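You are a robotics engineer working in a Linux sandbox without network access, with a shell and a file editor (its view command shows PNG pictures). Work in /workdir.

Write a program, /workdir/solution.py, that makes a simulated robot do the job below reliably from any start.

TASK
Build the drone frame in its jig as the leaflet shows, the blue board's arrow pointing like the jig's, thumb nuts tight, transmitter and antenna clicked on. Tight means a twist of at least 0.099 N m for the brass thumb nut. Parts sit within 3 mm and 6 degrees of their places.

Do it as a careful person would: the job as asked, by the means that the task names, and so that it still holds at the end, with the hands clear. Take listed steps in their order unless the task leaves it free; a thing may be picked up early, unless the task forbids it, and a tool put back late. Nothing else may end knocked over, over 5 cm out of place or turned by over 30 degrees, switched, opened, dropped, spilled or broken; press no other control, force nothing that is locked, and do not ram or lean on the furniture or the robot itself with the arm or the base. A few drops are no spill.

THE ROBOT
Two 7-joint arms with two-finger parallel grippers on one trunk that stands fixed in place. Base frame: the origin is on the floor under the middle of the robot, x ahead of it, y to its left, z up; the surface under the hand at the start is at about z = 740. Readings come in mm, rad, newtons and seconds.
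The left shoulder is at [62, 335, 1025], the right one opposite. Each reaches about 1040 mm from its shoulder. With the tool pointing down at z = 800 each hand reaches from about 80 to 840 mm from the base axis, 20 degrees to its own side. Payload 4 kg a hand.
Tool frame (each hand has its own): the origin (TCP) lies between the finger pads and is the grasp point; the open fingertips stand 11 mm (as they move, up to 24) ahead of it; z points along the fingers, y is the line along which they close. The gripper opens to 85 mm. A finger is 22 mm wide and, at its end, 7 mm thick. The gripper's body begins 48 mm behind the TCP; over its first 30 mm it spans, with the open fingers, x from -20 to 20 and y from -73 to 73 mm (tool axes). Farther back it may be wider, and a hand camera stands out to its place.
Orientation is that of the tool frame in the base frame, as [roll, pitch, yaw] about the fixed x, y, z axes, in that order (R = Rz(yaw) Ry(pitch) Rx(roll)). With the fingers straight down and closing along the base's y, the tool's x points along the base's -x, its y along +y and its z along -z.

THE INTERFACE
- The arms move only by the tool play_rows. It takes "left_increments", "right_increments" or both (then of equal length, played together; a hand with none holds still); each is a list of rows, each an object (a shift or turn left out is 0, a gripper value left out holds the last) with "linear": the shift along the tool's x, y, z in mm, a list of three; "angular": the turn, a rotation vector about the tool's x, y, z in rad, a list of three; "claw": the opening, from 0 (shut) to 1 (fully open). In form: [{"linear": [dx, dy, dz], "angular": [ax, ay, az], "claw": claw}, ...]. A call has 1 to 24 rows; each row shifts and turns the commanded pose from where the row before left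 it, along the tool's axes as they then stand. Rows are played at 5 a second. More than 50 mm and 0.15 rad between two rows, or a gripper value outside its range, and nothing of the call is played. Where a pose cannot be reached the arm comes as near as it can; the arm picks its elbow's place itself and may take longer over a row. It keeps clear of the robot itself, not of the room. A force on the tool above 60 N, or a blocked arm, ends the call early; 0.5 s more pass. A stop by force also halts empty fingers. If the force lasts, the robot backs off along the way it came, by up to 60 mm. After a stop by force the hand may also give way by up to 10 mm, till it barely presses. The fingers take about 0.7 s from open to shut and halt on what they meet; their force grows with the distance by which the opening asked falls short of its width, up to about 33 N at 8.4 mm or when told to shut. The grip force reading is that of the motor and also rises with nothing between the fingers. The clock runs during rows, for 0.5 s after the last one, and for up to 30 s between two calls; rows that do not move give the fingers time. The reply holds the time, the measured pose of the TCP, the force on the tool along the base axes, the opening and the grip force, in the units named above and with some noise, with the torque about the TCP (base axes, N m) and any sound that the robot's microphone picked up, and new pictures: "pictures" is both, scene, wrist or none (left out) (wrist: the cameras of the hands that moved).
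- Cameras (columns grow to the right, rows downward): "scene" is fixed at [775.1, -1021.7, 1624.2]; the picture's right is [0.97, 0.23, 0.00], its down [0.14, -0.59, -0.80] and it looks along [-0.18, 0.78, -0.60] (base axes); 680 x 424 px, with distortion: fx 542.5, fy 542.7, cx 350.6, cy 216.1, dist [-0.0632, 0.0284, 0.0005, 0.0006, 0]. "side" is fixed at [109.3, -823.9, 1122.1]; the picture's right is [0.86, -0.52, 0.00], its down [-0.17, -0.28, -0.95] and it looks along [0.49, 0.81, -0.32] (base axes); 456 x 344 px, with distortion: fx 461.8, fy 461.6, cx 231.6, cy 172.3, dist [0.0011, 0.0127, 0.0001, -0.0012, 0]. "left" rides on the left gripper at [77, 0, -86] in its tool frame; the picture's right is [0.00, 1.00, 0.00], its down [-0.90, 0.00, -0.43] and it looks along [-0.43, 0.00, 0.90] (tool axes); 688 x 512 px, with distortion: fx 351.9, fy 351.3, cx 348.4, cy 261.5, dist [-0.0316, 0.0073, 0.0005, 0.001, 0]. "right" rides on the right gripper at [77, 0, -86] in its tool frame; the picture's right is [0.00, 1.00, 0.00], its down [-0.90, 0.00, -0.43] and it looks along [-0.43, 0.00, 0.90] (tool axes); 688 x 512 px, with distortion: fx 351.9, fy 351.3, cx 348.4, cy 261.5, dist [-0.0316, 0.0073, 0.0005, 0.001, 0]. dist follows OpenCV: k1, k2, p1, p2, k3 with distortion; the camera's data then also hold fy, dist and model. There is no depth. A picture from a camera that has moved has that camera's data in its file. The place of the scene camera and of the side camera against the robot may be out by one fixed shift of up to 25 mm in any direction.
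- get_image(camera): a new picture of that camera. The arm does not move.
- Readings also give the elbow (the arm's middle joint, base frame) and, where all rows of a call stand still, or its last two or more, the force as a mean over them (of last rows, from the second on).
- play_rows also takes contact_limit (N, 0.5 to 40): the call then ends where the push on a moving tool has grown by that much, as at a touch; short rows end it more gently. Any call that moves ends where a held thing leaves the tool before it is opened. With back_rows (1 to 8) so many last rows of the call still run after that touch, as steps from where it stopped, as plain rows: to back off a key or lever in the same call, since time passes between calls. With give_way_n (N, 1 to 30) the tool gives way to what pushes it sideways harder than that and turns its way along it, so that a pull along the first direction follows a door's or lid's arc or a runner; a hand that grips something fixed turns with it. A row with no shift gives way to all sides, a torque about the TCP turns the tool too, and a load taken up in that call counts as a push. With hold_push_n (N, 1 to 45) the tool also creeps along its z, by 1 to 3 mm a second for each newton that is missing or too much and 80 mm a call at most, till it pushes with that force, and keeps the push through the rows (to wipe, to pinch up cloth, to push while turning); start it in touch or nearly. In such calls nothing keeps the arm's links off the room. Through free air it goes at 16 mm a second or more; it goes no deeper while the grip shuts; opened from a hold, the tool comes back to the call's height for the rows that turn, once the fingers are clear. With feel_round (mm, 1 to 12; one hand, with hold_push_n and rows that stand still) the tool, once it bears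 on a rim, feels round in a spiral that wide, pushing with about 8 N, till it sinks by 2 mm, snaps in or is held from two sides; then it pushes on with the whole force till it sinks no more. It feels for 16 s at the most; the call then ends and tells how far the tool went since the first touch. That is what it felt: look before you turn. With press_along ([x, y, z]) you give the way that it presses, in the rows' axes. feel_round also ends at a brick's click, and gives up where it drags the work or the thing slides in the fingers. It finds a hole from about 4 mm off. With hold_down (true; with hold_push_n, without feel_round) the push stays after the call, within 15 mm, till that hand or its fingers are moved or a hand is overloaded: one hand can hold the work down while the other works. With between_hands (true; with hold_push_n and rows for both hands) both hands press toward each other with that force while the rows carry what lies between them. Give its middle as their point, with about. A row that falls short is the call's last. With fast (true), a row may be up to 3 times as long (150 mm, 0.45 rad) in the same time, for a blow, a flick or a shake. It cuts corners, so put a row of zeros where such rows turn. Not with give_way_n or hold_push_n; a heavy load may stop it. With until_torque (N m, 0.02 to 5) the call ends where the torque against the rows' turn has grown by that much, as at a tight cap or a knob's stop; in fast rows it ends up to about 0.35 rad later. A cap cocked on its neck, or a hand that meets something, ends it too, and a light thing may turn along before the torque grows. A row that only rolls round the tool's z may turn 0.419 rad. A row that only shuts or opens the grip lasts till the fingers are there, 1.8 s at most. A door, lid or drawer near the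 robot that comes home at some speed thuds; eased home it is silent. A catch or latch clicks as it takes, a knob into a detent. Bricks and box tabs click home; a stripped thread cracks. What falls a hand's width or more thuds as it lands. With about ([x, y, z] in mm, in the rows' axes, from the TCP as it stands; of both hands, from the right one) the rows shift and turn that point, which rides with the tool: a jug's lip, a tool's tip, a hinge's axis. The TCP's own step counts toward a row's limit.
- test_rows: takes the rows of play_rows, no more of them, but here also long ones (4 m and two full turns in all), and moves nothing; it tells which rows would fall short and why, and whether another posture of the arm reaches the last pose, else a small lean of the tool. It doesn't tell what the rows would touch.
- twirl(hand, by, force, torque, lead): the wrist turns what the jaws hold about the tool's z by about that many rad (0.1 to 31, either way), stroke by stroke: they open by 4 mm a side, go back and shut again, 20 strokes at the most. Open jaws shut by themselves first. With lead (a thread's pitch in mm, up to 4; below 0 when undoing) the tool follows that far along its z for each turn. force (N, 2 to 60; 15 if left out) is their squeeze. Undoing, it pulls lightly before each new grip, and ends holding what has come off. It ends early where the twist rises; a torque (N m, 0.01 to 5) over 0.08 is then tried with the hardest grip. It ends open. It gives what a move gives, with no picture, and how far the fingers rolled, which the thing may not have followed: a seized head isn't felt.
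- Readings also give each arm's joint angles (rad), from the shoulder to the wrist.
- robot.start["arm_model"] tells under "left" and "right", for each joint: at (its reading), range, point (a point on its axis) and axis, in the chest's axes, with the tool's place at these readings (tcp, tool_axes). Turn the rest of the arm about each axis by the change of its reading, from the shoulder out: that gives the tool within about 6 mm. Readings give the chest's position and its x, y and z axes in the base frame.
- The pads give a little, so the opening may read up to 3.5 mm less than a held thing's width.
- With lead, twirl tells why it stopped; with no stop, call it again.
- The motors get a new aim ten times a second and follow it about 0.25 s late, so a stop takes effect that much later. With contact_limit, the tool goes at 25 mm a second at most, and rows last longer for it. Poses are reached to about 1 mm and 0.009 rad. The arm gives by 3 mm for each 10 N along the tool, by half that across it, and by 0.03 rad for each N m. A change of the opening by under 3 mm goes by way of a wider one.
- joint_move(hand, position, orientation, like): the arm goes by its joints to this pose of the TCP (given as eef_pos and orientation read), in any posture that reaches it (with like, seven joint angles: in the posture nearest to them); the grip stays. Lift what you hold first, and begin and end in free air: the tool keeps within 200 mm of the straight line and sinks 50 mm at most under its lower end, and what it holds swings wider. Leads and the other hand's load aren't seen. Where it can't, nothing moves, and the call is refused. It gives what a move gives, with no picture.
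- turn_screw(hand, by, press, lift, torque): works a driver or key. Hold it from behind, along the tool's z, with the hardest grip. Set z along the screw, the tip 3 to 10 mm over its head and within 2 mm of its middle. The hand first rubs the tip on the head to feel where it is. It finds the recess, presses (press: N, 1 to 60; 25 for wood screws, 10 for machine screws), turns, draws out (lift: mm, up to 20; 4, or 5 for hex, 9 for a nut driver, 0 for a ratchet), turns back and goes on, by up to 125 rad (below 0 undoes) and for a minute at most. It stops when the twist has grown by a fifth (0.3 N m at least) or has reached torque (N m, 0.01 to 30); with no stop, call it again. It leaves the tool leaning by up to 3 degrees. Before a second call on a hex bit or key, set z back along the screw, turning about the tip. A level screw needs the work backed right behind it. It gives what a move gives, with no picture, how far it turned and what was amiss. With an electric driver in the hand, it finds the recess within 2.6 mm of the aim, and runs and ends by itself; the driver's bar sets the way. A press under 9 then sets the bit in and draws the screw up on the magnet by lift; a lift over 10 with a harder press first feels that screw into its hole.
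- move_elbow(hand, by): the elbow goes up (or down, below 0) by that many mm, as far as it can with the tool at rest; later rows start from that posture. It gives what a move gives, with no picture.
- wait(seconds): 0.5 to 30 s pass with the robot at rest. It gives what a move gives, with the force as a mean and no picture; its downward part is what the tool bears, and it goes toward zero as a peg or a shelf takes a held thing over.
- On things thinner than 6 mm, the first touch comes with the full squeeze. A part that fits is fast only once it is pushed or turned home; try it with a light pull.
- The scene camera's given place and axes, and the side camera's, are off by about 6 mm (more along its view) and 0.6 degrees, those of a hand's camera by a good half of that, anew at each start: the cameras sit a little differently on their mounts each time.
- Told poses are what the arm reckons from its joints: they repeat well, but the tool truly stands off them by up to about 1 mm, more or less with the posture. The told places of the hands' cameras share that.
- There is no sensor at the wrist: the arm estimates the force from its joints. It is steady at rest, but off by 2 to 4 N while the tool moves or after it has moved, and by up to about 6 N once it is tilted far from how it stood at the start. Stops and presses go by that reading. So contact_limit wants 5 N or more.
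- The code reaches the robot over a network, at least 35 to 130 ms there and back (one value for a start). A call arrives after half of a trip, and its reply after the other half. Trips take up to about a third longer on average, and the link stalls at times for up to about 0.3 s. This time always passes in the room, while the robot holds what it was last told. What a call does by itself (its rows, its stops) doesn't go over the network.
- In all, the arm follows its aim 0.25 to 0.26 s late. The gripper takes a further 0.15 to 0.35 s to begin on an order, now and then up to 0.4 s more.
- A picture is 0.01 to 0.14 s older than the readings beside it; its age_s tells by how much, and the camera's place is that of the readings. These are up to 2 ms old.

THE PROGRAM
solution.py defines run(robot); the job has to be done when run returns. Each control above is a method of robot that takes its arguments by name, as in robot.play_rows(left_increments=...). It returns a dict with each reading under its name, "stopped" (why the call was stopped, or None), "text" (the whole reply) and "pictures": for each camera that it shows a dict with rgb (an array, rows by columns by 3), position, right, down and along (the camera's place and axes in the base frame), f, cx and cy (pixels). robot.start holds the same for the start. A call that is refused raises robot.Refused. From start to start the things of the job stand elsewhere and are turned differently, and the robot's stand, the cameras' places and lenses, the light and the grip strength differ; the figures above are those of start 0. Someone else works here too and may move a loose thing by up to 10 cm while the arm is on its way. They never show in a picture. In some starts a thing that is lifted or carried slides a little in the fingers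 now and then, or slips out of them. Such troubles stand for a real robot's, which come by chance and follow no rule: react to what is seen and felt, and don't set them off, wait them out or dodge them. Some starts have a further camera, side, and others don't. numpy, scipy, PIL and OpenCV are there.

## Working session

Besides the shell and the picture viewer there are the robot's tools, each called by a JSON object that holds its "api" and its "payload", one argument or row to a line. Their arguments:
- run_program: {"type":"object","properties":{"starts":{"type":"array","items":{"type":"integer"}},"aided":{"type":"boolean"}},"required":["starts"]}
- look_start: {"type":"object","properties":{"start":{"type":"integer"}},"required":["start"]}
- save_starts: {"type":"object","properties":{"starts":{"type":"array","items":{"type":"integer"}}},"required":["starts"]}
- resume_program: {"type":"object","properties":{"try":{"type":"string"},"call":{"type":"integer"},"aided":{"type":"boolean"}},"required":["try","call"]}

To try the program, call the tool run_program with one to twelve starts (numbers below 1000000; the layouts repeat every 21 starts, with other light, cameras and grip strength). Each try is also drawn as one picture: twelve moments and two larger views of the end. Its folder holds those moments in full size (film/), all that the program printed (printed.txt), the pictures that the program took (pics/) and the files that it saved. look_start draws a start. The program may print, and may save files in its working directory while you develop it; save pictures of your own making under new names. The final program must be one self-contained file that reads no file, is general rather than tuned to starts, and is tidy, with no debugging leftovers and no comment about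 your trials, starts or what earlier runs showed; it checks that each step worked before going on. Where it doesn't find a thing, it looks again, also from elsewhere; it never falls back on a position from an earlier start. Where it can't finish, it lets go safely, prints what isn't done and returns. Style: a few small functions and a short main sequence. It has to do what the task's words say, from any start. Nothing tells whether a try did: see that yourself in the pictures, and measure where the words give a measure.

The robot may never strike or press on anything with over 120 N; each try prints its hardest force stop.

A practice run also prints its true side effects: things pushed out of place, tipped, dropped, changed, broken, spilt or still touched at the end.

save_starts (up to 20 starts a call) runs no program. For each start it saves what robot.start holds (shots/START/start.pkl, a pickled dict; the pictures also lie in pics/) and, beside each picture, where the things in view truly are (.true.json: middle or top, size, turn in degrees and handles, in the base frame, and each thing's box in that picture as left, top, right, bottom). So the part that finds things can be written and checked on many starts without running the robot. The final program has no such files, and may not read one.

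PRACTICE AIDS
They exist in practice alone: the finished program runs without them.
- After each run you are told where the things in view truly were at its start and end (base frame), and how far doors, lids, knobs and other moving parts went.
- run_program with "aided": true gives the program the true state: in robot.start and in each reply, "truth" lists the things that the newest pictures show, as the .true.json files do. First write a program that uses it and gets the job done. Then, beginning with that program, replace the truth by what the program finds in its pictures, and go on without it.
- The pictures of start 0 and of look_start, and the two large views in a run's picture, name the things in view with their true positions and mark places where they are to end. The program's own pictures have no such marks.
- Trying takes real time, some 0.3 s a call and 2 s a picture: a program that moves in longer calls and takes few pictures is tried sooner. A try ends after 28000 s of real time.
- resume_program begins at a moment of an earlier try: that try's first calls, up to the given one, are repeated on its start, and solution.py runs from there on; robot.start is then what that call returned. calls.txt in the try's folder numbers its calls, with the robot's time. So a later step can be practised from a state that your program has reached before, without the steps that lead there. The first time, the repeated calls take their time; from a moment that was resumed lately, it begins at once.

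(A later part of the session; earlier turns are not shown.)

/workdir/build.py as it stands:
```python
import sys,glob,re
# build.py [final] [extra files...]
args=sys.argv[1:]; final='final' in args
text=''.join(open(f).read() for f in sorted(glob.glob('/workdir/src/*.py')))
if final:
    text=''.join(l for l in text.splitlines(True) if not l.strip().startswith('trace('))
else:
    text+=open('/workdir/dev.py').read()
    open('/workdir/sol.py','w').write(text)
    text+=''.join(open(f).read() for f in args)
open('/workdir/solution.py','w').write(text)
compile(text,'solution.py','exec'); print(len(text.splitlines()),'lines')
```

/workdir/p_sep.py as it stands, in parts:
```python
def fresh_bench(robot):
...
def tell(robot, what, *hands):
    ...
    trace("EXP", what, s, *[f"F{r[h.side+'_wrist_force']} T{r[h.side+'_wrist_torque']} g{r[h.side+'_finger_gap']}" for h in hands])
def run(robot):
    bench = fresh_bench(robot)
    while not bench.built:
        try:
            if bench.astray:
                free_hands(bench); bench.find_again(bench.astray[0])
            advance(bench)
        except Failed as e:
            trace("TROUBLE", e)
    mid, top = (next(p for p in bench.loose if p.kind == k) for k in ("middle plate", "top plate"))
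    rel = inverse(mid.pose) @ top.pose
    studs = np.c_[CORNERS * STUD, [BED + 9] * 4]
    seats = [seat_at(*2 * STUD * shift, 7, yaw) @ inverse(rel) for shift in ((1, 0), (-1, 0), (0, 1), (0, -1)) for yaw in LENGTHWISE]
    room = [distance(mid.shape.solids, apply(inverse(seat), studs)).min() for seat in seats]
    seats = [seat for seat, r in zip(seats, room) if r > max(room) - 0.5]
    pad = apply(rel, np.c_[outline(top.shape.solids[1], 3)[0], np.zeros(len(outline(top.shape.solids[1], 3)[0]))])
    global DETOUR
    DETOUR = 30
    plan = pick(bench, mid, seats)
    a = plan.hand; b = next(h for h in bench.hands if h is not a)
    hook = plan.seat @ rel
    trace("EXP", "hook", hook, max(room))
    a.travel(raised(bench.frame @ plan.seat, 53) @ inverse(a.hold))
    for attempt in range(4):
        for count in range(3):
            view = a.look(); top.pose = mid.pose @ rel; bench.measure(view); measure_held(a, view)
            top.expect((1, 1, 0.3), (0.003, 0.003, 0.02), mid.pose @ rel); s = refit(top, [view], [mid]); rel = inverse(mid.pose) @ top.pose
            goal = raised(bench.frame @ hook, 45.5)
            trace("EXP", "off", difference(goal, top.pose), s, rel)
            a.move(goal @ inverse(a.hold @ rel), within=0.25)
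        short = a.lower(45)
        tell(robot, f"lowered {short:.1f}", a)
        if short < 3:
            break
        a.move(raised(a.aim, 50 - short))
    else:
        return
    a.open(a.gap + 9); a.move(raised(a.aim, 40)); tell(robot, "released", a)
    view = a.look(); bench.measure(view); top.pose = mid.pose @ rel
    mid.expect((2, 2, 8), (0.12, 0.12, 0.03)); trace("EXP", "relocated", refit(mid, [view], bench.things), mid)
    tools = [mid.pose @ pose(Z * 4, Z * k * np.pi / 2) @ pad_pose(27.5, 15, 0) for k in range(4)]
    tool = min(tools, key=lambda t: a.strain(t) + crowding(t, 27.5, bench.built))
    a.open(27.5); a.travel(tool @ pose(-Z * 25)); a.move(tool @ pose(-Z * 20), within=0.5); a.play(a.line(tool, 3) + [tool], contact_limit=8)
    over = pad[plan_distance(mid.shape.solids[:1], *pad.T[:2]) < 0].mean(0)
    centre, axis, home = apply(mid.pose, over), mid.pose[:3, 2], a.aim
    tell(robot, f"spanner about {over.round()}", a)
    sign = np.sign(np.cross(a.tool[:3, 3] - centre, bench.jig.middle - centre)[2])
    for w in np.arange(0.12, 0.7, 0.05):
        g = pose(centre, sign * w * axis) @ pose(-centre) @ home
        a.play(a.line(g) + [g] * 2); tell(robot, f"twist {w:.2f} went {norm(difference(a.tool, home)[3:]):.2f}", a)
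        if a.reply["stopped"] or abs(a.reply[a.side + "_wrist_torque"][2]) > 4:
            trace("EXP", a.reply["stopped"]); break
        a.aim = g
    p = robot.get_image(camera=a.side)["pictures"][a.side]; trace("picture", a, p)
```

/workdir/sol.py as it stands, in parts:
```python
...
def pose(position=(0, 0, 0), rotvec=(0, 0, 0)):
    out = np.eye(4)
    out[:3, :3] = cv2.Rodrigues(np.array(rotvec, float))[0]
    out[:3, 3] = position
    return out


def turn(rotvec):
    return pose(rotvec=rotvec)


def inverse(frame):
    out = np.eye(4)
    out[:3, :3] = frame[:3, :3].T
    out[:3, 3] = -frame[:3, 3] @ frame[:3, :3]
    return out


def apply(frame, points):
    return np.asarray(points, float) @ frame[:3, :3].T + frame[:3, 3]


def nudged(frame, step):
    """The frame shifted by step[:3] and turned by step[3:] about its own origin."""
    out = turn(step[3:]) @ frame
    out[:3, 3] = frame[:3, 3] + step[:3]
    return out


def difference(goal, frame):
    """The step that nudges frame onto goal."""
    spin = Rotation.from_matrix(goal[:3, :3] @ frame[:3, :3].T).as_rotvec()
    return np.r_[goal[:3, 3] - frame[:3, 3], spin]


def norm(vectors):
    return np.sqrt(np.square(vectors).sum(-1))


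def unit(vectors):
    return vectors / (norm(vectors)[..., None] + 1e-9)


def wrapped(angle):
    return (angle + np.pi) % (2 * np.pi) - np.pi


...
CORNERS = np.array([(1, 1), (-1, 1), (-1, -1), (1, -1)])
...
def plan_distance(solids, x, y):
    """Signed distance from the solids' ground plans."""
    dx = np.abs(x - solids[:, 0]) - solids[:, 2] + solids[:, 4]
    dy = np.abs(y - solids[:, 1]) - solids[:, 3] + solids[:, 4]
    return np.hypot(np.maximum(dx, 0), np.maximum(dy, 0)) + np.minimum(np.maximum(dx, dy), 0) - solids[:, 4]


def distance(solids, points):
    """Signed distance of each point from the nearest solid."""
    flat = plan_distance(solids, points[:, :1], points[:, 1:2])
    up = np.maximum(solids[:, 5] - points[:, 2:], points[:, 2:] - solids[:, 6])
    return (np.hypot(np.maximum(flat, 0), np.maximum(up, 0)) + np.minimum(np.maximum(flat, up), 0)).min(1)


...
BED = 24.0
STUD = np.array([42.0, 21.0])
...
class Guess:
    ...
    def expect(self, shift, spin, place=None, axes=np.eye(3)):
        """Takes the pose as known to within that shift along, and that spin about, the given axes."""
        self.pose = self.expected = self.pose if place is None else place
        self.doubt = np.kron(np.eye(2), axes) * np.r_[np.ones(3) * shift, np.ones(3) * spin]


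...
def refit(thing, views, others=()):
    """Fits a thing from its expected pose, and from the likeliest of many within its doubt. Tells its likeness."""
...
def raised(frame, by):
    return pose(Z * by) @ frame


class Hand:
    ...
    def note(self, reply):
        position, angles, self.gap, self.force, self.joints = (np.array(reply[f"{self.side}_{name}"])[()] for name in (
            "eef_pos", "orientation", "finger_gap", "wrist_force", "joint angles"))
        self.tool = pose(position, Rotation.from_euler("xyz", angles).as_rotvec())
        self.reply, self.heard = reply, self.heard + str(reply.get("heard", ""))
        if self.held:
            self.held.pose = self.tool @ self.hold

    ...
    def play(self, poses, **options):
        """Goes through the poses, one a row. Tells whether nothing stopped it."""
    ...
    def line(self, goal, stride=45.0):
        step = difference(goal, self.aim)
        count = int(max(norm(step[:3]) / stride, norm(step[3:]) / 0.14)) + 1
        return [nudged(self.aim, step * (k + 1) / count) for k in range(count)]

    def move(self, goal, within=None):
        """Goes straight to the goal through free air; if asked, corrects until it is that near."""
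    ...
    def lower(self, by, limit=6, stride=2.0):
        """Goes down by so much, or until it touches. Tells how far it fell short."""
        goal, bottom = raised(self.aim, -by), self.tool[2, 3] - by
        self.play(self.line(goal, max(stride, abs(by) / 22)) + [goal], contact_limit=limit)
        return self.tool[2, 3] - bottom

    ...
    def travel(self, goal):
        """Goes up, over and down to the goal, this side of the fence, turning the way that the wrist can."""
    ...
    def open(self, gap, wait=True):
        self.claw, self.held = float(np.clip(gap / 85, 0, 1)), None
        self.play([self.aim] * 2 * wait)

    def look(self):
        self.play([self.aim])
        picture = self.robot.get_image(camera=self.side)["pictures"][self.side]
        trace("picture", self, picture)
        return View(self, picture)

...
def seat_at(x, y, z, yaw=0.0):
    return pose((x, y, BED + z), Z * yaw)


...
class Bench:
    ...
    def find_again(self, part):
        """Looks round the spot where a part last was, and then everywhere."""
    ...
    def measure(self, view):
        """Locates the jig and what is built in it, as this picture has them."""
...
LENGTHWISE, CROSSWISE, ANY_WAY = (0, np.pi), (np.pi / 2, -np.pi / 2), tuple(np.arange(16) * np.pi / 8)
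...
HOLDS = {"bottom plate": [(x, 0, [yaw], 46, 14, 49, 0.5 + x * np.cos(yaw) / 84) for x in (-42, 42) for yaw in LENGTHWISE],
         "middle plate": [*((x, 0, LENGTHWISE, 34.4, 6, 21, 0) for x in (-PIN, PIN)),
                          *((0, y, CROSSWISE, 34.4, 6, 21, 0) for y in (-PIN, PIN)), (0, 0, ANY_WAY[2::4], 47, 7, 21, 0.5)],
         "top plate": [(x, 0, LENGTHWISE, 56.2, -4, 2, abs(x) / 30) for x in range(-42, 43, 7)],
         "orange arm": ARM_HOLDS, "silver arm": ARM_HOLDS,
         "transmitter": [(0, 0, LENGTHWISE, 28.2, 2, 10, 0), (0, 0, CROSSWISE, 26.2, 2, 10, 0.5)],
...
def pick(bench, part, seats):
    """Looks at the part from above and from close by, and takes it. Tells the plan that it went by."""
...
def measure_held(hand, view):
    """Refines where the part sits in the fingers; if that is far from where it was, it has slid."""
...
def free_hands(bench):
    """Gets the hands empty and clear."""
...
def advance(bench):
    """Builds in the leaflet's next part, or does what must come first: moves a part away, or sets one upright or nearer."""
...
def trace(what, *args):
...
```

```bash
cd /workdir && cp p_sep.py p_sep_023.py && python - <<'E'
s=open('p_sep.py').read()
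head=s[:s.index('def run(robot):')]
body='''def run(robot):
    bench = fresh_bench(robot)
    while not bench.built:
        try:
            if bench.astray:
                free_hands(bench); bench.find_again(bench.astray[0])
            advance(bench)
        except Failed as e:
            trace("TROUBLE", e)
    mid, top = (next(p for p in bench.loose if p.kind == k) for k in ("middle plate", "top plate"))
    rel = inverse(mid.pose) @ top.pose
    studs = np.c_[CORNERS * STUD, [BED + 9] * 4]
    seats = [seat_at(*2 * STUD * shift, 7, yaw) @ inverse(rel) for shift in ((1, 0), (-1, 0), (0, 1), (0, -1)) for yaw in LENGTHWISE]
    room = [distance(mid.shape.solids, apply(inverse(seat), studs)).min() for seat in seats]
    seats = [seat for seat, r in zip(seats, room) if r > max(room) - 0.5]
    pad = apply(rel, [(x, y, 0) for x in range(-25, 26, 2) for y in range(-17, 18, 2)])
    global DETOUR
    DETOUR = 60
    far = -np.sign(rel[0, 3])
    HOLDS["middle plate"] = [(far * x, 0, LENGTHWISE, 56.2, -2.5, 2, (62 - x) / 10) for x in (62, 55, 48)]
    plan = pick(bench, mid, [raised(s, 5) for s in seats])
    a = plan.hand
    hook = raised(plan.seat, -5) @ rel
    trace("EXP", "hook", hook, max(room), plan.grip.pose)
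    a.travel(raised(bench.frame @ plan.seat, 48) @ inverse(a.hold))
    for attempt in range(4):
        for count in range(3):
            view = a.look(); top.pose = mid.pose @ rel; bench.measure(view); measure_held(a, view)
            top.expect((1, 1, 0.3), (0.003, 0.003, 0.02), mid.pose @ rel); s = refit(top, [view], [mid]); rel = inverse(mid.pose) @ top.pose
            goal = raised(bench.frame @ hook, 45.5)
            trace("off", difference(goal, top.pose), s, rel)
            a.move(goal @ inverse(a.hold @ rel), within=0.25)
        a.lower(9)
        view = a.look(); before = a.hold; measure_held(a, view)
        tipped = abs(difference(a.hold, before)[4])
        trace("EXP", "tipped", tipped)
        if tipped < 0.02:
            break
        a.move(raised(a.aim, 12))
    else:
        return
    short = a.lower(34)
    tell(robot, f"lowered {short:.1f}", a)
    over = pad[plan_distance(mid.shape.solids[:1], *pad.T[:2]) < 0].mean(0)
    centre, home = apply(mid.pose, over), a.aim
    def free(w):
        return distance(mid.shape.solids[:1], apply(inverse(pose(centre, Z * w) @ pose(-centre) @ mid.pose) @ bench.frame, studs) * (1, 1, 0) + Z).min()
    sign = 1 if free(0.3) > free(-0.3) else -1
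    side = sign * unit(np.cross(Z, a.tool[:3, 3] - centre))
    a.held = None
    def state(what):
        r = a.reply; F, T = np.array(r[a.side + "_wrist_force"]), np.array(r[a.side + "_wrist_torque"])
        tr = {t["name"]: t for t in robot.get_image(camera="scene")["truth"]}
        m, t = tr["middle plate"], tr["top plate"]
        p = apply(turn(-Z * np.radians(m["yaw"])), np.subtract(t["centre"], m["centre"]))
        trace("EXP", what, f"rel {p[0]:.0f},{p[1]:.0f} y{t['yaw']-m['yaw']:.0f} t{m['tilt']},{t['tilt']} F{norm(F):.0f} T{T[2]:.1f} M{(T + np.cross(a.tool[:3, 3] - centre, F) / 1000)[2]:.1f} g{a.gap}", r["stopped"] or "")
        return t["yaw"] - m["yaw"], norm(F), abs(T[2])
    yaw0 = state("start")[0]
    shift = twist = 0
    for k in range(22):
        g = nudged(home, np.r_[side * shift, Z * sign * twist])
        a.play(a.line(g) + [g] * 2)
        yaw, F, T = state(f"s{shift} w{twist:.2f}")
        if a.reply["stopped"] or abs(wrapped(np.radians(yaw - yaw0))) > 0.25 or T > 5:
            break
        a.aim = g
        if F < 32:
            shift += 6; twist += 0.04
        else:
            twist += 0.12
    p = robot.get_image(camera=a.side)["pictures"][a.side]; trace("picture", a, p)
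'''
open('p_sep.py','w').write(head+body)
E
python build.py p_sep.py
```

```text
1649 lines
```

{"api": "run_program", "payload": {
  "starts": [148,149,154,157,166,167],
  "aided": true
}}

```text
start 148: the program ran to its end; ended at 147 s after 113 calls; force stops 0; side effects: fr mid is still touched; picture: runs/024_start148/film.png
truly, at the start (base frame, mm): bottom plate middle [382.0, 196.0, 765.0], turned -47.0 degrees; middle plate middle [633.0, 220.0, 765.0], turned 23.0 degrees; top plate middle [659.0, 241.0, 754.0], turned -78.0 degrees; orange motor arm middle [401.0, 36.0, 757.0], turned 100.0 degrees; orange motor arm middle [548.0, -324.0, 757.0], turned 26.0 degrees; silver motor arm middle [388.0, -102.0, 757.0], turned -22.0 degrees; silver motor arm middle [652.0, -283.0, 757.0], turned -83.0 degrees; purple spacer middle [402.0, -316.0, 755.0], turned -159.0 degrees; purple spacer middle [710.0, -278.0, 755.0], turned -41.0 degrees; purple spacer middle [671.0, -373.0, 755.0], turned -116.0 degrees; purple spacer middle [625.0, -444.0, 763.0], turned 15.0 degrees; red speed controller middle [469.0, 373.0, 754.0], turned -88.0 degrees; blue flight controller middle [749.0, 93.0, 744.0], turned -64.0 degrees; orange camera middle [793.0, 185.0, 750.0], turned 8.0 degrees; brass thumb nut middle [638.0, -56.0, 754.0], turned -69.0 degrees; brass thumb nut middle [397.0, -210.0, 745.0], turned -46.0 degrees
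truly, at the end (base frame, mm): bottom plate middle [617.0, -56.0, 795.0], turned -114.0 degrees; middle plate middle [548.0, -133.0, 787.0], turned -12.0 degrees; top plate middle [583.0, -132.0, 781.0], turned -114.0 degrees; orange motor arm middle [401.0, 36.0, 757.0], turned 100.0 degrees; orange motor arm middle [548.0, -324.0, 757.0], turned 26.0 degrees; silver motor arm middle [388.0, -102.0, 757.0], turned -22.0 degrees; silver motor arm middle [652.0, -283.0, 757.0], turned -83.0 degrees; purple spacer middle [402.0, -316.0, 755.0], turned -159.0 degrees; purple spacer middle [710.0, -278.0, 755.0], turned -41.0 degrees; purple spacer middle [671.0, -373.0, 755.0], turned -116.0 degrees; purple spacer middle [625.0, -444.0, 763.0], turned 15.0 degrees; red speed controller middle [469.0, 373.0, 754.0], turned -88.0 degrees; blue flight controller middle [749.0, 93.0, 744.0], turned -64.0 degrees; orange camera middle [793.0, 185.0, 750.0], turned 8.0 degrees; brass thumb nut middle [346.0, 51.0, 745.0], turned -9.0 degrees; brass thumb nut middle [397.0, -210.0, 745.0], turned -46.0 degrees

start 149: the program crashed; ended at 119 s after 88 calls; force stops 0; side effects: fr mid is still touched; fr mid does not stay where it was left; picture: runs/024_start149/film.png
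truly, at the start (base frame, mm): bottom plate middle [452.0, 237.0, 770.0], turned 2.0 degrees; middle plate middle [677.0, 336.0, 764.0], turned -163.0 degrees; top plate middle [722.0, 372.0, 754.0], turned -91.0 degrees; orange motor arm middle [606.0, -320.0, 757.0], turned -180.0 degrees; orange motor arm middle [463.0, 103.0, 757.0], turned 91.0 degrees; silver motor arm middle [611.0, -119.0, 757.0], turned -94.0 degrees; silver motor arm middle [788.0, -167.0, 757.0], turned -6.0 degrees; purple spacer middle [526.0, -270.0, 755.0], turned 9.0 degrees; purple spacer middle [616.0, -232.0, 763.0], turned -147.0 degrees; purple spacer middle [336.0, -163.0, 755.0], turned 170.0 degrees; purple spacer middle [669.0, -55.0, 755.0], turned 61.0 degrees; red speed controller middle [460.0, 493.0, 754.0], turned -89.0 degrees; blue flight controller middle [722.0, 474.0, 744.0], turned -157.0 degrees; orange camera middle [371.0, 389.0, 750.0], turned 101.0 degrees; brass thumb nut middle [445.0, -26.0, 745.0], turned -102.0 degrees; brass thumb nut middle [421.0, -86.0, 745.0], turned 153.0 degrees
truly, at the end (base frame, mm): bottom plate middle [638.0, 100.0, 789.0], turned 90.0 degrees; middle plate middle [680.0, 330.0, 761.0], turned -168.0 degrees; top plate middle [728.0, 364.0, 757.0], turned -96.0 degrees; orange motor arm middle [606.0, -320.0, 757.0], turned -180.0 degrees; orange motor arm middle [463.0, 103.0, 757.0], turned 91.0 degrees; silver motor arm middle [611.0, -119.0, 757.0], turned -94.0 degrees; silver motor arm middle [788.0, -167.0, 757.0], turned -6.0 degrees; purple spacer middle [526.0, -270.0, 755.0], turned 9.0 degrees; purple spacer middle [616.0, -232.0, 763.0], turned -147.0 degrees; purple spacer middle [336.0, -163.0, 755.0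], turned 170.0 degrees; purple spacer middle [669.0, -55.0, 755.0], turned 61.0 degrees; red speed controller middle [460.0, 493.0, 754.0], turned -89.0 degrees; blue flight controller middle [722.0, 474.0, 744.0], turned -157.0 degrees; orange camera middle [371.0, 389.0, 750.0], turned 101.0 degrees; brass thumb nut middle [445.0, -26.0, 745.0], turned -102.0 degrees; brass thumb nut middle [421.0, -86.0, 745.0], turned 153.0 degrees
Traceback (most recent call last):
  File "solution.py", line 1599, in run
    plan = pick(bench, mid, [raised(s, 5) for s in seats])
  File "solution.py", line 1289, in pick
    grasp(hand, part, plan.grip)
    ~~~~~^^^^^^^^^^^^^^^^^^^^^^^
  File "solution.py", line 1310, in grasp
    raise Failed(f"the fingers missed the {part.kind}")
<run_path>.Failed: the fingers missed the middle plate

start 154: the program ran to its end; ended at 107 s after 91 calls; force stops 0; side effects: fr mid is still touched; picture: runs/024_start154/film.png
truly, at the start (base frame, mm): bottom plate middle [455.0, 236.0, 765.0], turned 84.0 degrees; middle plate middle [724.0, 339.0, 764.0], turned -18.0 degrees; top plate middle [764.0, 332.0, 754.0], turned -103.0 degrees; orange motor arm middle [352.0, -297.0, 757.0], turned 54.0 degrees; orange motor arm middle [653.0, -112.0, 757.0], turned -45.0 degrees; silver motor arm middle [694.0, -377.0, 757.0], turned 20.0 degrees; silver motor arm middle [426.0, -1.0, 757.0], turned 141.0 degrees; purple spacer middle [720.0, -304.0, 763.0], turned 3.0 degrees; purple spacer middle [582.0, -339.0, 755.0], turned -134.0 degrees; purple spacer middle [496.0, -131.0, 755.0], turned 89.0 degrees; purple spacer middle [447.0, -213.0, 755.0], turned 162.0 degrees; red speed controller middle [523.0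, 498.0, 754.0], turned -113.0 degrees; blue flight controller middle [722.0, 233.0, 749.0], turned -165.0 degrees; orange camera middle [838.0, 484.0, 750.0], turned -7.0 degrees; brass thumb nut middle [488.0, -340.0, 745.0], turned 120.0 degrees; brass thumb nut middle [733.0, -215.0, 747.0], turned 43.0 degrees
truly, at the end (base frame, mm): bottom plate middle [638.0, 100.0, 790.0], turned 90.0 degrees; middle plate middle [601.0, 10.0, 781.0], turned -1.0 degrees; top plate middle [641.0, 16.0, 773.0], turned -86.0 degrees; orange motor arm middle [352.0, -297.0, 757.0], turned 54.0 degrees; orange motor arm middle [653.0, -112.0, 757.0], turned -45.0 degrees; silver motor arm middle [694.0, -377.0, 757.0], turned 20.0 degrees; silver motor arm middle [426.0, -1.0, 757.0], turned 141.0 degrees; purple spacer middle [720.0, -304.0, 763.0], turned 3.0 degrees; purple spacer middle [582.0, -339.0, 755.0], turned -134.0 degrees; purple spacer middle [496.0, -131.0, 755.0], turned 89.0 degrees; purple spacer middle [447.0, -213.0, 755.0], turned 162.0 degrees; red speed controller middle [523.0, 498.0, 754.0], turned -113.0 degrees; blue flight controller middle [471.0, 50.0, 744.0], turned -180.0 degrees; orange camera middle [838.0, 484.0, 750.0], turned -7.0 degrees; brass thumb nut middle [488.0, -340.0, 745.0], turned 120.0 degrees; brass thumb nut middle [781.0, -45.0, 745.0], turned 25.0 degrees

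start 157: the program ran to its end; ended at 97 s after 86 calls; force stops 0; side effects: none; picture: runs/024_start157/film.png
truly, at the start (base frame, mm): bottom plate middle [389.0, 275.0, 777.0], turned -158.0 degrees; middle plate middle [585.0, 260.0, 765.0], turned -164.0 degrees; top plate middle [599.0, 308.0, 754.0], turned -81.0 degrees; orange motor arm middle [392.0, 35.0, 757.0], turned 114.0 degrees; orange motor arm middle [464.0, -179.0, 757.0], turned 0.0 degrees; silver motor arm middle [692.0, -157.0, 757.0], turned -52.0 degrees; silver motor arm middle [865.0, -249.0, 757.0], turned -153.0 degrees; purple spacer middle [635.0, -292.0, 763.0], turned -154.0 degrees; purple spacer middle [556.0, -174.0, 755.0], turned 149.0 degrees; purple spacer middle [479.0, -9.0, 755.0], turned 59.0 degrees; purple spacer middle [731.0, -416.0, 755.0], turned 135.0 degrees; red speed controller middle [589.0, 423.0, 754.0], turned -98.0 degrees; blue flight controller middle [983.0, 415.0, 744.0], turned 124.0 degrees; orange camera middle [812.0, 335.0, 750.0], turned -102.0 degrees; brass thumb nut middle [618.0, -125.0, 745.0], turned 90.0 degrees; brass thumb nut middle [771.0, -308.0, 745.0], turned 44.0 degrees
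truly, at the end (base frame, mm): bottom plate middle [696.0, 44.0, 785.0], turned -120.0 degrees; middle plate middle [612.0, -59.0, 781.0], turned 157.0 degrees; top plate middle [654.0, -30.0, 776.0], turned -119.0 degrees; orange motor arm middle [392.0, 35.0, 757.0], turned 114.0 degrees; orange motor arm middle [464.0, -179.0, 757.0], turned 0.0 degrees; silver motor arm middle [692.0, -157.0, 757.0], turned -52.0 degrees; silver motor arm middle [865.0, -249.0, 757.0], turned -153.0 degrees; purple spacer middle [635.0, -292.0, 763.0], turned -154.0 degrees; purple spacer middle [556.0, -174.0, 755.0], turned 149.0 degrees; purple spacer middle [479.0, -9.0, 755.0], turned 59.0 degrees; purple spacer middle [731.0, -416.0, 755.0], turned 135.0 degrees; red speed controller middle [589.0, 423.0, 754.0], turned -98.0 degrees; blue flight controller middle [983.0, 415.0, 744.0], turned 124.0 degrees; orange camera middle [812.0, 335.0, 750.0], turned -102.0 degrees; brass thumb nut middle [618.0, -125.0, 745.0], turned 90.0 degrees; brass thumb nut middle [771.0, -308.0, 745.0], turned 44.0 degrees

start 166: the program crashed; ended at 135 s after 88 calls; force stops 0; side effects: fr mid is still touched; picture: runs/024_start166/film.png
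truly, at the start (base frame, mm): bottom plate middle [436.0, 299.0, 765.0], turned 77.0 degrees; middle plate middle [683.0, 186.0, 764.0], turned -134.0 degrees; top plate middle [732.0, 249.0, 756.0], turned -87.0 degrees; orange motor arm middle [555.0, -190.0, 757.0], turned 160.0 degrees; orange motor arm middle [649.0, -233.0, 757.0], turned -91.0 degrees; silver motor arm middle [404.0, -17.0, 757.0], turned -90.0 degrees; silver motor arm middle [802.0, -279.0, 757.0], turned 2.0 degrees; purple spacer middle [414.0, -235.0, 755.0], turned 36.0 degrees; purple spacer middle [792.0, -386.0, 755.0], turned 110.0 degrees; purple spacer middle [718.0, -19.0, 764.0], turned 154.0 degrees; purple spacer middle [362.0, -263.0, 755.0], turned -78.0 degrees; red speed controller middle [569.0, 364.0, 754.0], turned -90.0 degrees; blue flight controller middle [558.0, 256.0, 753.0], turned -139.0 degrees; orange camera middle [907.0, 432.0, 750.0], turned -28.0 degrees; brass thumb nut middle [556.0, -137.0, 747.0], turned 179.0 degrees; brass thumb nut middle [701.0, 56.0, 754.0], turned 70.0 degrees
truly, at the end (base frame, mm): bottom plate middle [638.0, 0.0, 789.0], turned 90.0 degrees; middle plate middle [678.0, 193.0, 764.0], turned -134.0 degrees; top plate middle [728.0, 256.0, 756.0], turned -87.0 degrees; orange motor arm middle [555.0, -190.0, 757.0], turned 160.0 degrees; orange motor arm middle [649.0, -233.0, 757.0], turned -91.0 degrees; silver motor arm middle [404.0, -17.0, 757.0], turned -90.0 degrees; silver motor arm middle [802.0, -279.0, 757.0], turned 2.0 degrees; purple spacer middle [414.0, -235.0, 755.0], turned 36.0 degrees; purple spacer middle [792.0, -386.0, 755.0], turned 110.0 degrees; purple spacer middle [718.0, -19.0, 764.0],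 turned 154.0 degrees; purple spacer middle [362.0, -263.0, 755.0], turned -78.0 degrees; red speed controller middle [569.0, 364.0, 754.0], turned -90.0 degrees; blue flight controller middle [559.0, 256.0, 753.0], turned -139.0 degrees; orange camera middle [907.0, 432.0, 750.0], turned -28.0 degrees; brass thumb nut middle [556.0, -145.0, 747.0], turned 171.0 degrees; brass thumb nut middle [470.0, -25.0, 745.0], turned 35.0 degrees
Traceback (most recent call last):
  File "solution.py", line 1599, in run
    plan = pick(bench, mid, [raised(s, 5) for s in seats])
  File "solution.py", line 1289, in pick
    grasp(hand, part, plan.grip)
    ~~~~~^^^^^^^^^^^^^^^^^^^^^^^
  File "solution.py", line 1310, in grasp
    raise Failed(f"the fingers missed the {part.kind}")
<run_path>.Failed: the fingers missed the middle plate

start 167: the program ran to its end; ended at 133 s after 109 calls; force stops 0; side effects: fr mid is still touched; picture: runs/024_start167/film.png
truly, at the start (base frame, mm): bottom plate middle [385.0, 259.0, 765.0], turned -34.0 degrees; middle plate middle [652.0, 315.0, 765.0], turned -155.0 degrees; top plate middle [653.0, 325.0, 754.0], turned -82.0 degrees; orange motor arm middle [399.0, -46.0, 757.0], turned 0.0 degrees; orange motor arm middle [719.0, -142.0, 757.0], turned 0.0 degrees; silver motor arm middle [600.0, -141.0, 757.0], turned -75.0 degrees; silver motor arm middle [420.0, 47.0, 757.0], turned 49.0 degrees; purple spacer middle [655.0, -356.0, 755.0], turned 130.0 degrees; purple spacer middle [820.0, -160.0, 755.0], turned -105.0 degrees; purple spacer middle [745.0, -340.0, 755.0], turned 120.0 degrees; purple spacer middle [573.0, -45.0, 755.0], turned 137.0 degrees; red speed controller middle [449.0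, 507.0, 754.0], turned -86.0 degrees; blue flight controller middle [675.0, 466.0, 744.0], turned 94.0 degrees; orange camera middle [794.0, 370.0, 750.0], turned 168.0 degrees; brass thumb nut middle [807.0, -326.0, 745.0], turned 88.0 degrees; brass thumb nut middle [752.0, -80.0, 745.0], turned -101.0 degrees
truly, at the end (base frame, mm): bottom plate middle [677.0, 102.0, 788.0], turned 59.0 degrees; middle plate middle [625.0, 22.0, 785.0], turned 166.0 degrees; top plate middle [633.0, 30.0, 775.0], turned -121.0 degrees; orange motor arm middle [399.0, -46.0, 757.0], turned 0.0 degrees; orange motor arm middle [719.0, -142.0, 757.0], turned 0.0 degrees; silver motor arm middle [600.0, -141.0, 757.0], turned -75.0 degrees; silver motor arm middle [420.0, 47.0, 757.0], turned 49.0 degrees; purple spacer middle [655.0, -356.0, 755.0], turned 130.0 degrees; purple spacer middle [820.0, -160.0, 755.0], turned -105.0 degrees; purple spacer middle [745.0, -340.0, 755.0], turned 120.0 degrees; purple spacer middle [573.0, -45.0, 755.0], turned 137.0 degrees; red speed controller middle [449.0, 507.0, 754.0], turned -86.0 degrees; blue flight controller middle [675.0, 466.0, 744.0], turned 94.0 degrees; orange camera middle [794.0, 370.0, 750.0], turned 168.0 degrees; brass thumb nut middle [807.0, -326.0, 745.0], turned 88.0 degrees; brass thumb nut middle [752.0, -80.0, 745.0], turned -101.0 degrees
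```

```bash
cd /workdir && W=110 ./ex 024
```

```text
== runs/024_start148
113.0 hook [84.00 0.00 31.00 y0.0 t0,-0] 18.33 [-62.00 0.00 17.56 y0.0 l-0,-0]
132.5 tipped 0.00
137.3 lowered -0.2 rel [33,10,-11] yaw -101 tilt 1,0 foot 774,773 F[-0.9,-0.2,1] T[0.08,-0.19,-0.04] g55.9
137.3 start rel 33,10 y-101 t1,0 F1 T-0.0 M-0.0 g55.9 
138.8 s0 w0.00 rel 33,10 y-101 t1,0 F1 T0.0 M0.0 g55.9 
140.1 s6 w0.04 rel 32,9 y-102 t0,0 F4 T0.1 M0.4 g55.9 
141.4 s12 w0.08 rel 33,10 y-102 t1,1 F10 T0.8 M1.8 g55.9 
142.7 s18 w0.12 rel 33,10 y-102 t2,2 F17 T1.2 M2.9 g56.6 
144.0 s24 w0.16 rel 32,9 y-101 t3,3 F26 T1.1 M3.5 g57.8 
145.3 s30 w0.20 rel 32,9 y-101 t5,5 F32 T1.2 M4.2 g58.9 
146.7 s30 w0.32 rel 34,9 y-101 t11,11 F5 T-0.1 M-0.3 g41.4 stopped in row 3 (left hand): the held thing left t
== runs/024_start149
24.2 TROUBLE the fingers do not get round the transmitter
== runs/024_start154
74.5 hook [84.00 0.00 31.00 y0.0 t0,0] 17.32 [-62.00 0.00 17.56 y0.0 l-0,-0]
91.0 tipped 0.00
95.8 lowered 0.2 rel [40,5,-10] yaw -85 tilt 1,1 foot 773,772 F[0.3,-0.2,2.1] T[-0.02,0.1,0.13] g56.4
95.8 start rel 40,5 y-85 t1,1 F2 T0.1 M0.1 g56.4 
97.2 s0 w0.00 rel 40,5 y-85 t1,1 F2 T0.1 M0.2 g56.4 
98.5 s6 w0.04 rel 40,6 y-85 t0,1 F6 T0.2 M-0.2 g56.4 
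99.8 s12 w0.08 rel 39,6 y-84 t0,2 F9 T-0.5 M-1.4 g56.4 
101.0 s18 w0.12 rel 40,6 y-85 t1,2 F14 T-1.3 M-2.5 g55.9 
102.3 s24 w0.16 rel 40,6 y-85 t1,3 F20 T-1.7 M-3.7 g56.4 
103.6 s30 w0.20 rel 40,7 y-85 t2,3 F30 T-1.8 M-4.7 g57.2 
105.1 s36 w0.24 rel 40,6 y-85 t2,4 F33 T-2.1 M-5.3 g57.7 
106.8 s36 w0.36 rel 40,7 y-85 t3,4 F24 T0.2 M-1.7 g22.1 stopped in row 3 (left hand): the held thing left the 
== runs/024_start157
58.8 hook [84.00 0.00 31.00 y-0.0 t0,-0] 53.38 [62.00 0.00 17.56 y180.0 l0,-0]
76.1 tipped 0.00
80.8 lowered 0.1 rel [-27,-42,-10] yaw 83 tilt 1,1 foot 772,772 F[-0.7,0.3,-0.4] T[-0.07,-0.03,0.19] g55.9
80.8 start rel -27,-42 y83 t1,1 F1 T0.2 M0.1 g55.9 
82.2 s0 w0.00 rel -27,-41 y83 t1,1 F1 T0.2 M0.1 g55.9 
83.4 s6 w0.04 rel -28,-42 y83 t2,1 F3 T0.2 M0.5 g55.9 
84.6 s12 w0.08 rel -27,-43 y84 t2,1 F8 T0.7 M1.4 g55.9 
85.8 s18 w0.12 rel -27,-42 y83 t3,2 F14 T1.2 M2.5 g55.9 
87.0 s24 w0.16 rel -28,-42 y83 t4,3 F21 T1.6 M3.7 g56.4 
88.2 s30 w0.20 rel -27,-41 y83 t5,4 F28 T1.8 M4.5 g57.1 
90.6 s36 w0.24 rel -30,-38 y82 t14,13 F35 T0.9 M4.4 g37.7 
91.8 s36 w0.36 rel -30,-38 y81 t18,17 F36 T1.3 M4.8 g37.2 
93.0 s36 w0.48 rel -31,-37 y80 t23,22 F35 T2.0 M5.2 g38.4 
94.2 s36 w0.60 rel -33,-35 y-282 t27,25 F35 T3.3 M6.0 g39.1 
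95.9 s36 w0.72 rel -34,-33 y76 t31,29 F35 T3.3 M5.8 g43.2 
97.1 s36 w0.84 rel -27,-43 y-276 t6,7 F1 T0.2 M0.1 g0.0 stopped in row 3 (left hand): the held thing left the 
== runs/024_start166
68.4 TROUBLE the fingers do not get round the nut
== runs/024_start167
90.7 hook [84.00 0.00 31.00 y-0.0 t-0,-0] 14.76 [62.00 0.00 17.56 y180.0 l0,-0]
116.7 tipped 0.00
121.5 lowered -0.2 rel [-5,-9,-11] yaw 73 tilt 0,0 foot 777,775 F[0,0.6,-1] T[-0.17,-0.08,0.04] g56.0
121.5 start rel -5,-9 y73 t0,0 F1 T0.0 M0.0 g56.0 
122.9 s0 w0.00 rel -5,-9 y73 t0,0 F2 T0.0 M0.0 g56.0 
124.2 s6 w0.04 rel -5,-9 y73 t0,0 F2 T0.0 M0.2 g56.0 
125.6 s12 w0.08 rel -5,-9 y74 t1,1 F10 T0.7 M1.3 g56.0 
126.9 s18 w0.12 rel -5,-9 y73 t2,1 F17 T1.1 M2.3 g56.0 
128.2 s24 w0.16 rel -5,-8 y73 t3,2 F24 T1.5 M3.1 g56.8 
129.5 s30 w0.20 rel -5,-8 y74 t4,4 F30 T1.5 M3.5 g57.5 
130.8 s36 w0.24 rel -4,-7 y74 t5,5 F32 T1.7 M3.9 g58.8 
132.3 s36 w0.36 rel -7,-10 y-287 t8,8 F2 T-0.1 M-0.2 g8.5 stopped in row 3 (left hand): the held thing left th
```

```bash
cd /workdir && python - <<'E'
s=open('p_sep.py').read()
s=s.replace('''56.2, -2.5, 2, (62 - x) / 10) for x in (62, 55, 48)]
    plan = pick(bench, mid, [raised(s, 5) for s in seats])
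''','''56.2, -4, 2, (68 - x) / 20) for x in (68, 62, 55, 48, 41)]
    for _ in range(4):
        try:
            plan = pick(bench, mid, [raised(s, 6) for s in seats]); break
        except Failed as e:
            trace("TROUBLE", e); free_hands(bench)
''')
i=s.index('    yaw0 = state("start")[0]')
s=s[:i]+'''    state("start")
    away = unit((a.tool[:3, 3] - centre) * (1, 1, 0))
    def load(pull, swing):
        return nudged(home, np.r_[away * pull + side * swing, Z * sign * swing / 150])
    def go(g):
        a.play(a.line(g) + [g] * 2); a.aim = g
    pull = 0
    for _ in range(10):
        pull += 2; go(load(pull, 0))
        if abs(a.force @ away) > 14: break
    state(f"pull {pull}")
    go(load(pull, 17)); state("loaded")
    for k in range(4):
        a.note(robot.wait(seconds=30)); state("wait")
    for k in range(8):
        a.play([load(pull, s) for s in (0, -12, -12, 0, 17, 17)] * 4); a.aim = load(pull, 17)
        if k % 2: state("cycled")
    go(home); state("end")
'''
open('p_sep.py','w').write(s)
E
python build.py p_sep.py
```

```text
1657 lines
```

{"api": "run_program", "payload": {
  "starts": [149,157,166,167],
  "aided": true
}}

```text
start 149: the program ran to its end; ended at 324 s after 149 calls; force stops 0; side effects: fr mid is still touched; picture: runs/025_start149/film.png
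truly, at the start (base frame, mm): bottom plate middle [452.0, 237.0, 770.0], turned 2.0 degrees; middle plate middle [677.0, 336.0, 764.0], turned -163.0 degrees; top plate middle [722.0, 372.0, 754.0], turned -91.0 degrees; orange motor arm middle [606.0, -320.0, 757.0], turned -180.0 degrees; orange motor arm middle [463.0, 103.0, 757.0], turned 91.0 degrees; silver motor arm middle [611.0, -119.0, 757.0], turned -94.0 degrees; silver motor arm middle [788.0, -167.0, 757.0], turned -6.0 degrees; purple spacer middle [526.0, -270.0, 755.0], turned 9.0 degrees; purple spacer middle [616.0, -232.0, 763.0], turned -147.0 degrees; purple spacer middle [336.0, -163.0, 755.0], turned 170.0 degrees; purple spacer middle [669.0, -55.0, 755.0], turned 61.0 degrees; red speed controller middle [460.0, 493.0, 754.0], turned -89.0 degrees; blue flight controller middle [722.0, 474.0, 744.0], turned -157.0 degrees; orange camera middle [371.0, 389.0, 750.0], turned 101.0 degrees; brass thumb nut middle [445.0, -26.0, 745.0], turned -102.0 degrees; brass thumb nut middle [421.0, -86.0, 745.0], turned 153.0 degrees
truly, at the end (base frame, mm): bottom plate middle [643.0, 92.0, 792.0], turned 76.0 degrees; middle plate middle [588.0, -23.0, 801.0], turned -163.0 degrees; top plate middle [633.0, 15.0, 811.0], turned -89.0 degrees; orange motor arm middle [606.0, -320.0, 757.0], turned -180.0 degrees; orange motor arm middle [463.0, 103.0, 757.0], turned 91.0 degrees; silver motor arm middle [611.0, -119.0, 757.0], turned -94.0 degrees; silver motor arm middle [788.0, -167.0, 757.0], turned -6.0 degrees; purple spacer middle [526.0, -270.0, 755.0], turned 9.0 degrees; purple spacer middle [616.0, -232.0, 763.0], turned -147.0 degrees; purple spacer middle [336.0, -163.0, 755.0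], turned 170.0 degrees; purple spacer middle [669.0, -55.0, 755.0], turned 61.0 degrees; red speed controller middle [460.0, 493.0, 754.0], turned -89.0 degrees; blue flight controller middle [722.0, 474.0, 744.0], turned -157.0 degrees; orange camera middle [371.0, 389.0, 750.0], turned 101.0 degrees; brass thumb nut middle [445.0, -26.0, 745.0], turned -102.0 degrees; brass thumb nut middle [421.0, -86.0, 745.0], turned 153.0 degrees

start 157: the program ran to its end; ended at 277 s after 119 calls; force stops 0; side effects: fr mid is still touched; picture: runs/025_start157/film.png
truly, at the start (base frame, mm): bottom plate middle [389.0, 275.0, 777.0], turned -158.0 degrees; middle plate middle [585.0, 260.0, 765.0], turned -164.0 degrees; top plate middle [599.0, 308.0, 754.0], turned -81.0 degrees; orange motor arm middle [392.0, 35.0, 757.0], turned 114.0 degrees; orange motor arm middle [464.0, -179.0, 757.0], turned 0.0 degrees; silver motor arm middle [692.0, -157.0, 757.0], turned -52.0 degrees; silver motor arm middle [865.0, -249.0, 757.0], turned -153.0 degrees; purple spacer middle [635.0, -292.0, 763.0], turned -154.0 degrees; purple spacer middle [556.0, -174.0, 755.0], turned 149.0 degrees; purple spacer middle [479.0, -9.0, 755.0], turned 59.0 degrees; purple spacer middle [731.0, -416.0, 755.0], turned 135.0 degrees; red speed controller middle [589.0, 423.0, 754.0], turned -98.0 degrees; blue flight controller middle [983.0, 415.0, 744.0], turned 124.0 degrees; orange camera middle [812.0, 335.0, 750.0], turned -102.0 degrees; brass thumb nut middle [618.0, -125.0, 745.0], turned 90.0 degrees; brass thumb nut middle [771.0, -308.0, 745.0], turned 44.0 degrees
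truly, at the end (base frame, mm): bottom plate middle [636.0, 53.0, 795.0], turned -90.0 degrees; middle plate middle [611.0, -77.0, 802.0], turned -173.0 degrees; top plate middle [635.0, -32.0, 805.0], turned -89.0 degrees; orange motor arm middle [392.0, 35.0, 757.0], turned 114.0 degrees; orange motor arm middle [464.0, -179.0, 757.0], turned 0.0 degrees; silver motor arm middle [692.0, -157.0, 757.0], turned -52.0 degrees; silver motor arm middle [865.0, -249.0, 757.0], turned -153.0 degrees; purple spacer middle [635.0, -292.0, 763.0], turned -154.0 degrees; purple spacer middle [556.0, -174.0, 755.0], turned 149.0 degrees; purple spacer middle [479.0, -9.0, 755.0], turned 59.0 degrees; purple spacer middle [731.0, -416.0, 755.0], turned 135.0 degrees; red speed controller middle [589.0, 423.0, 754.0], turned -98.0 degrees; blue flight controller middle [983.0, 415.0, 744.0], turned 124.0 degrees; orange camera middle [812.0, 335.0, 750.0], turned -102.0 degrees; brass thumb nut middle [618.0, -125.0, 745.0], turned 90.0 degrees; brass thumb nut middle [771.0, -308.0, 745.0], turned 44.0 degrees

start 166: the program ran to its end; ended at 409 s after 208 calls; force stops 0; side effects: fr mid is still touched; picture: runs/025_start166/film.png
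truly, at the start (base frame, mm): bottom plate middle [436.0, 299.0, 765.0], turned 77.0 degrees; middle plate middle [683.0, 186.0, 764.0], turned -134.0 degrees; top plate middle [732.0, 249.0, 756.0], turned -87.0 degrees; orange motor arm middle [555.0, -190.0, 757.0], turned 160.0 degrees; orange motor arm middle [649.0, -233.0, 757.0], turned -91.0 degrees; silver motor arm middle [404.0, -17.0, 757.0], turned -90.0 degrees; silver motor arm middle [802.0, -279.0, 757.0], turned 2.0 degrees; purple spacer middle [414.0, -235.0, 755.0], turned 36.0 degrees; purple spacer middle [792.0, -386.0, 755.0], turned 110.0 degrees; purple spacer middle [718.0, -19.0, 764.0], turned 154.0 degrees; purple spacer middle [362.0, -263.0, 755.0], turned -78.0 degrees; red speed controller middle [569.0, 364.0, 754.0], turned -90.0 degrees; blue flight controller middle [558.0, 256.0, 753.0], turned -139.0 degrees; orange camera middle [907.0, 432.0, 750.0], turned -28.0 degrees; brass thumb nut middle [556.0, -137.0, 747.0], turned 179.0 degrees; brass thumb nut middle [701.0, 56.0, 754.0], turned 70.0 degrees
truly, at the end (base frame, mm): bottom plate middle [639.0, 1.0, 790.0], turned 90.0 degrees; middle plate middle [586.0, -143.0, 799.0], turned -137.0 degrees; top plate middle [639.0, -83.0, 807.0], turned -90.0 degrees; orange motor arm middle [544.0, -183.0, 757.0], turned 152.0 degrees; orange motor arm middle [649.0, -233.0, 757.0], turned -91.0 degrees; silver motor arm middle [404.0, -17.0, 757.0], turned -90.0 degrees; silver motor arm middle [802.0, -279.0, 757.0], turned 2.0 degrees; purple spacer middle [414.0, -235.0, 755.0], turned 36.0 degrees; purple spacer middle [792.0, -386.0, 755.0], turned 110.0 degrees; purple spacer middle [718.0, -19.0, 764.0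], turned 154.0 degrees; purple spacer middle [362.0, -263.0, 755.0], turned -78.0 degrees; red speed controller middle [569.0, 364.0, 754.0], turned -90.0 degrees; blue flight controller middle [558.0, 256.0, 753.0], turned -138.0 degrees; orange camera middle [907.0, 432.0, 750.0], turned -28.0 degrees; brass thumb nut middle [471.0, -25.0, 745.0], turned 35.0 degrees; brass thumb nut middle [482.0, -462.0, 745.0], turned -8.0 degrees

start 167: the program ran to its end; ended at 302 s after 129 calls; force stops 0; side effects: fr mid is still touched; picture: runs/025_start167/film.png
truly, at the start (base frame, mm): bottom plate middle [385.0, 259.0, 765.0], turned -34.0 degrees; middle plate middle [652.0, 315.0, 765.0], turned -155.0 degrees; top plate middle [653.0, 325.0, 754.0], turned -82.0 degrees; orange motor arm middle [399.0, -46.0, 757.0], turned 0.0 degrees; orange motor arm middle [719.0, -142.0, 757.0], turned 0.0 degrees; silver motor arm middle [600.0, -141.0, 757.0], turned -75.0 degrees; silver motor arm middle [420.0, 47.0, 757.0], turned 49.0 degrees; purple spacer middle [655.0, -356.0, 755.0], turned 130.0 degrees; purple spacer middle [820.0, -160.0, 755.0], turned -105.0 degrees; purple spacer middle [745.0, -340.0, 755.0], turned 120.0 degrees; purple spacer middle [573.0, -45.0, 755.0], turned 137.0 degrees; red speed controller middle [449.0, 507.0, 754.0], turned -86.0 degrees; blue flight controller middle [675.0, 466.0, 744.0], turned 94.0 degrees; orange camera middle [794.0, 370.0, 750.0], turned 168.0 degrees; brass thumb nut middle [807.0, -326.0, 745.0], turned 88.0 degrees; brass thumb nut middle [752.0, -80.0, 745.0], turned -101.0 degrees
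truly, at the end (base frame, mm): bottom plate middle [637.0, 99.0, 794.0], turned 90.0 degrees; middle plate middle [633.0, 3.0, 803.0], turned -163.0 degrees; top plate middle [637.0, 14.0, 794.0], turned -88.0 degrees; orange motor arm middle [399.0, -46.0, 757.0], turned 0.0 degrees; orange motor arm middle [719.0, -142.0, 757.0], turned 0.0 degrees; silver motor arm middle [600.0, -141.0, 757.0], turned -75.0 degrees; silver motor arm middle [420.0, 47.0, 757.0], turned 49.0 degrees; purple spacer middle [655.0, -356.0, 755.0], turned 130.0 degrees; purple spacer middle [820.0, -160.0, 755.0], turned -105.0 degrees; purple spacer middle [745.0, -340.0, 755.0], turned 120.0 degrees; purple spacer middle [590.0, -56.0, 745.0], turned 56.0 degrees; red speed controller middle [449.0, 507.0, 754.0], turned -86.0 degrees; blue flight controller middle [675.0, 466.0, 744.0], turned 94.0 degrees; orange camera middle [794.0, 370.0, 750.0], turned 168.0 degrees; brass thumb nut middle [807.0, -326.0, 745.0], turned 88.0 degrees; brass thumb nut middle [752.0, -80.0, 745.0], turned -101.0 degrees
```

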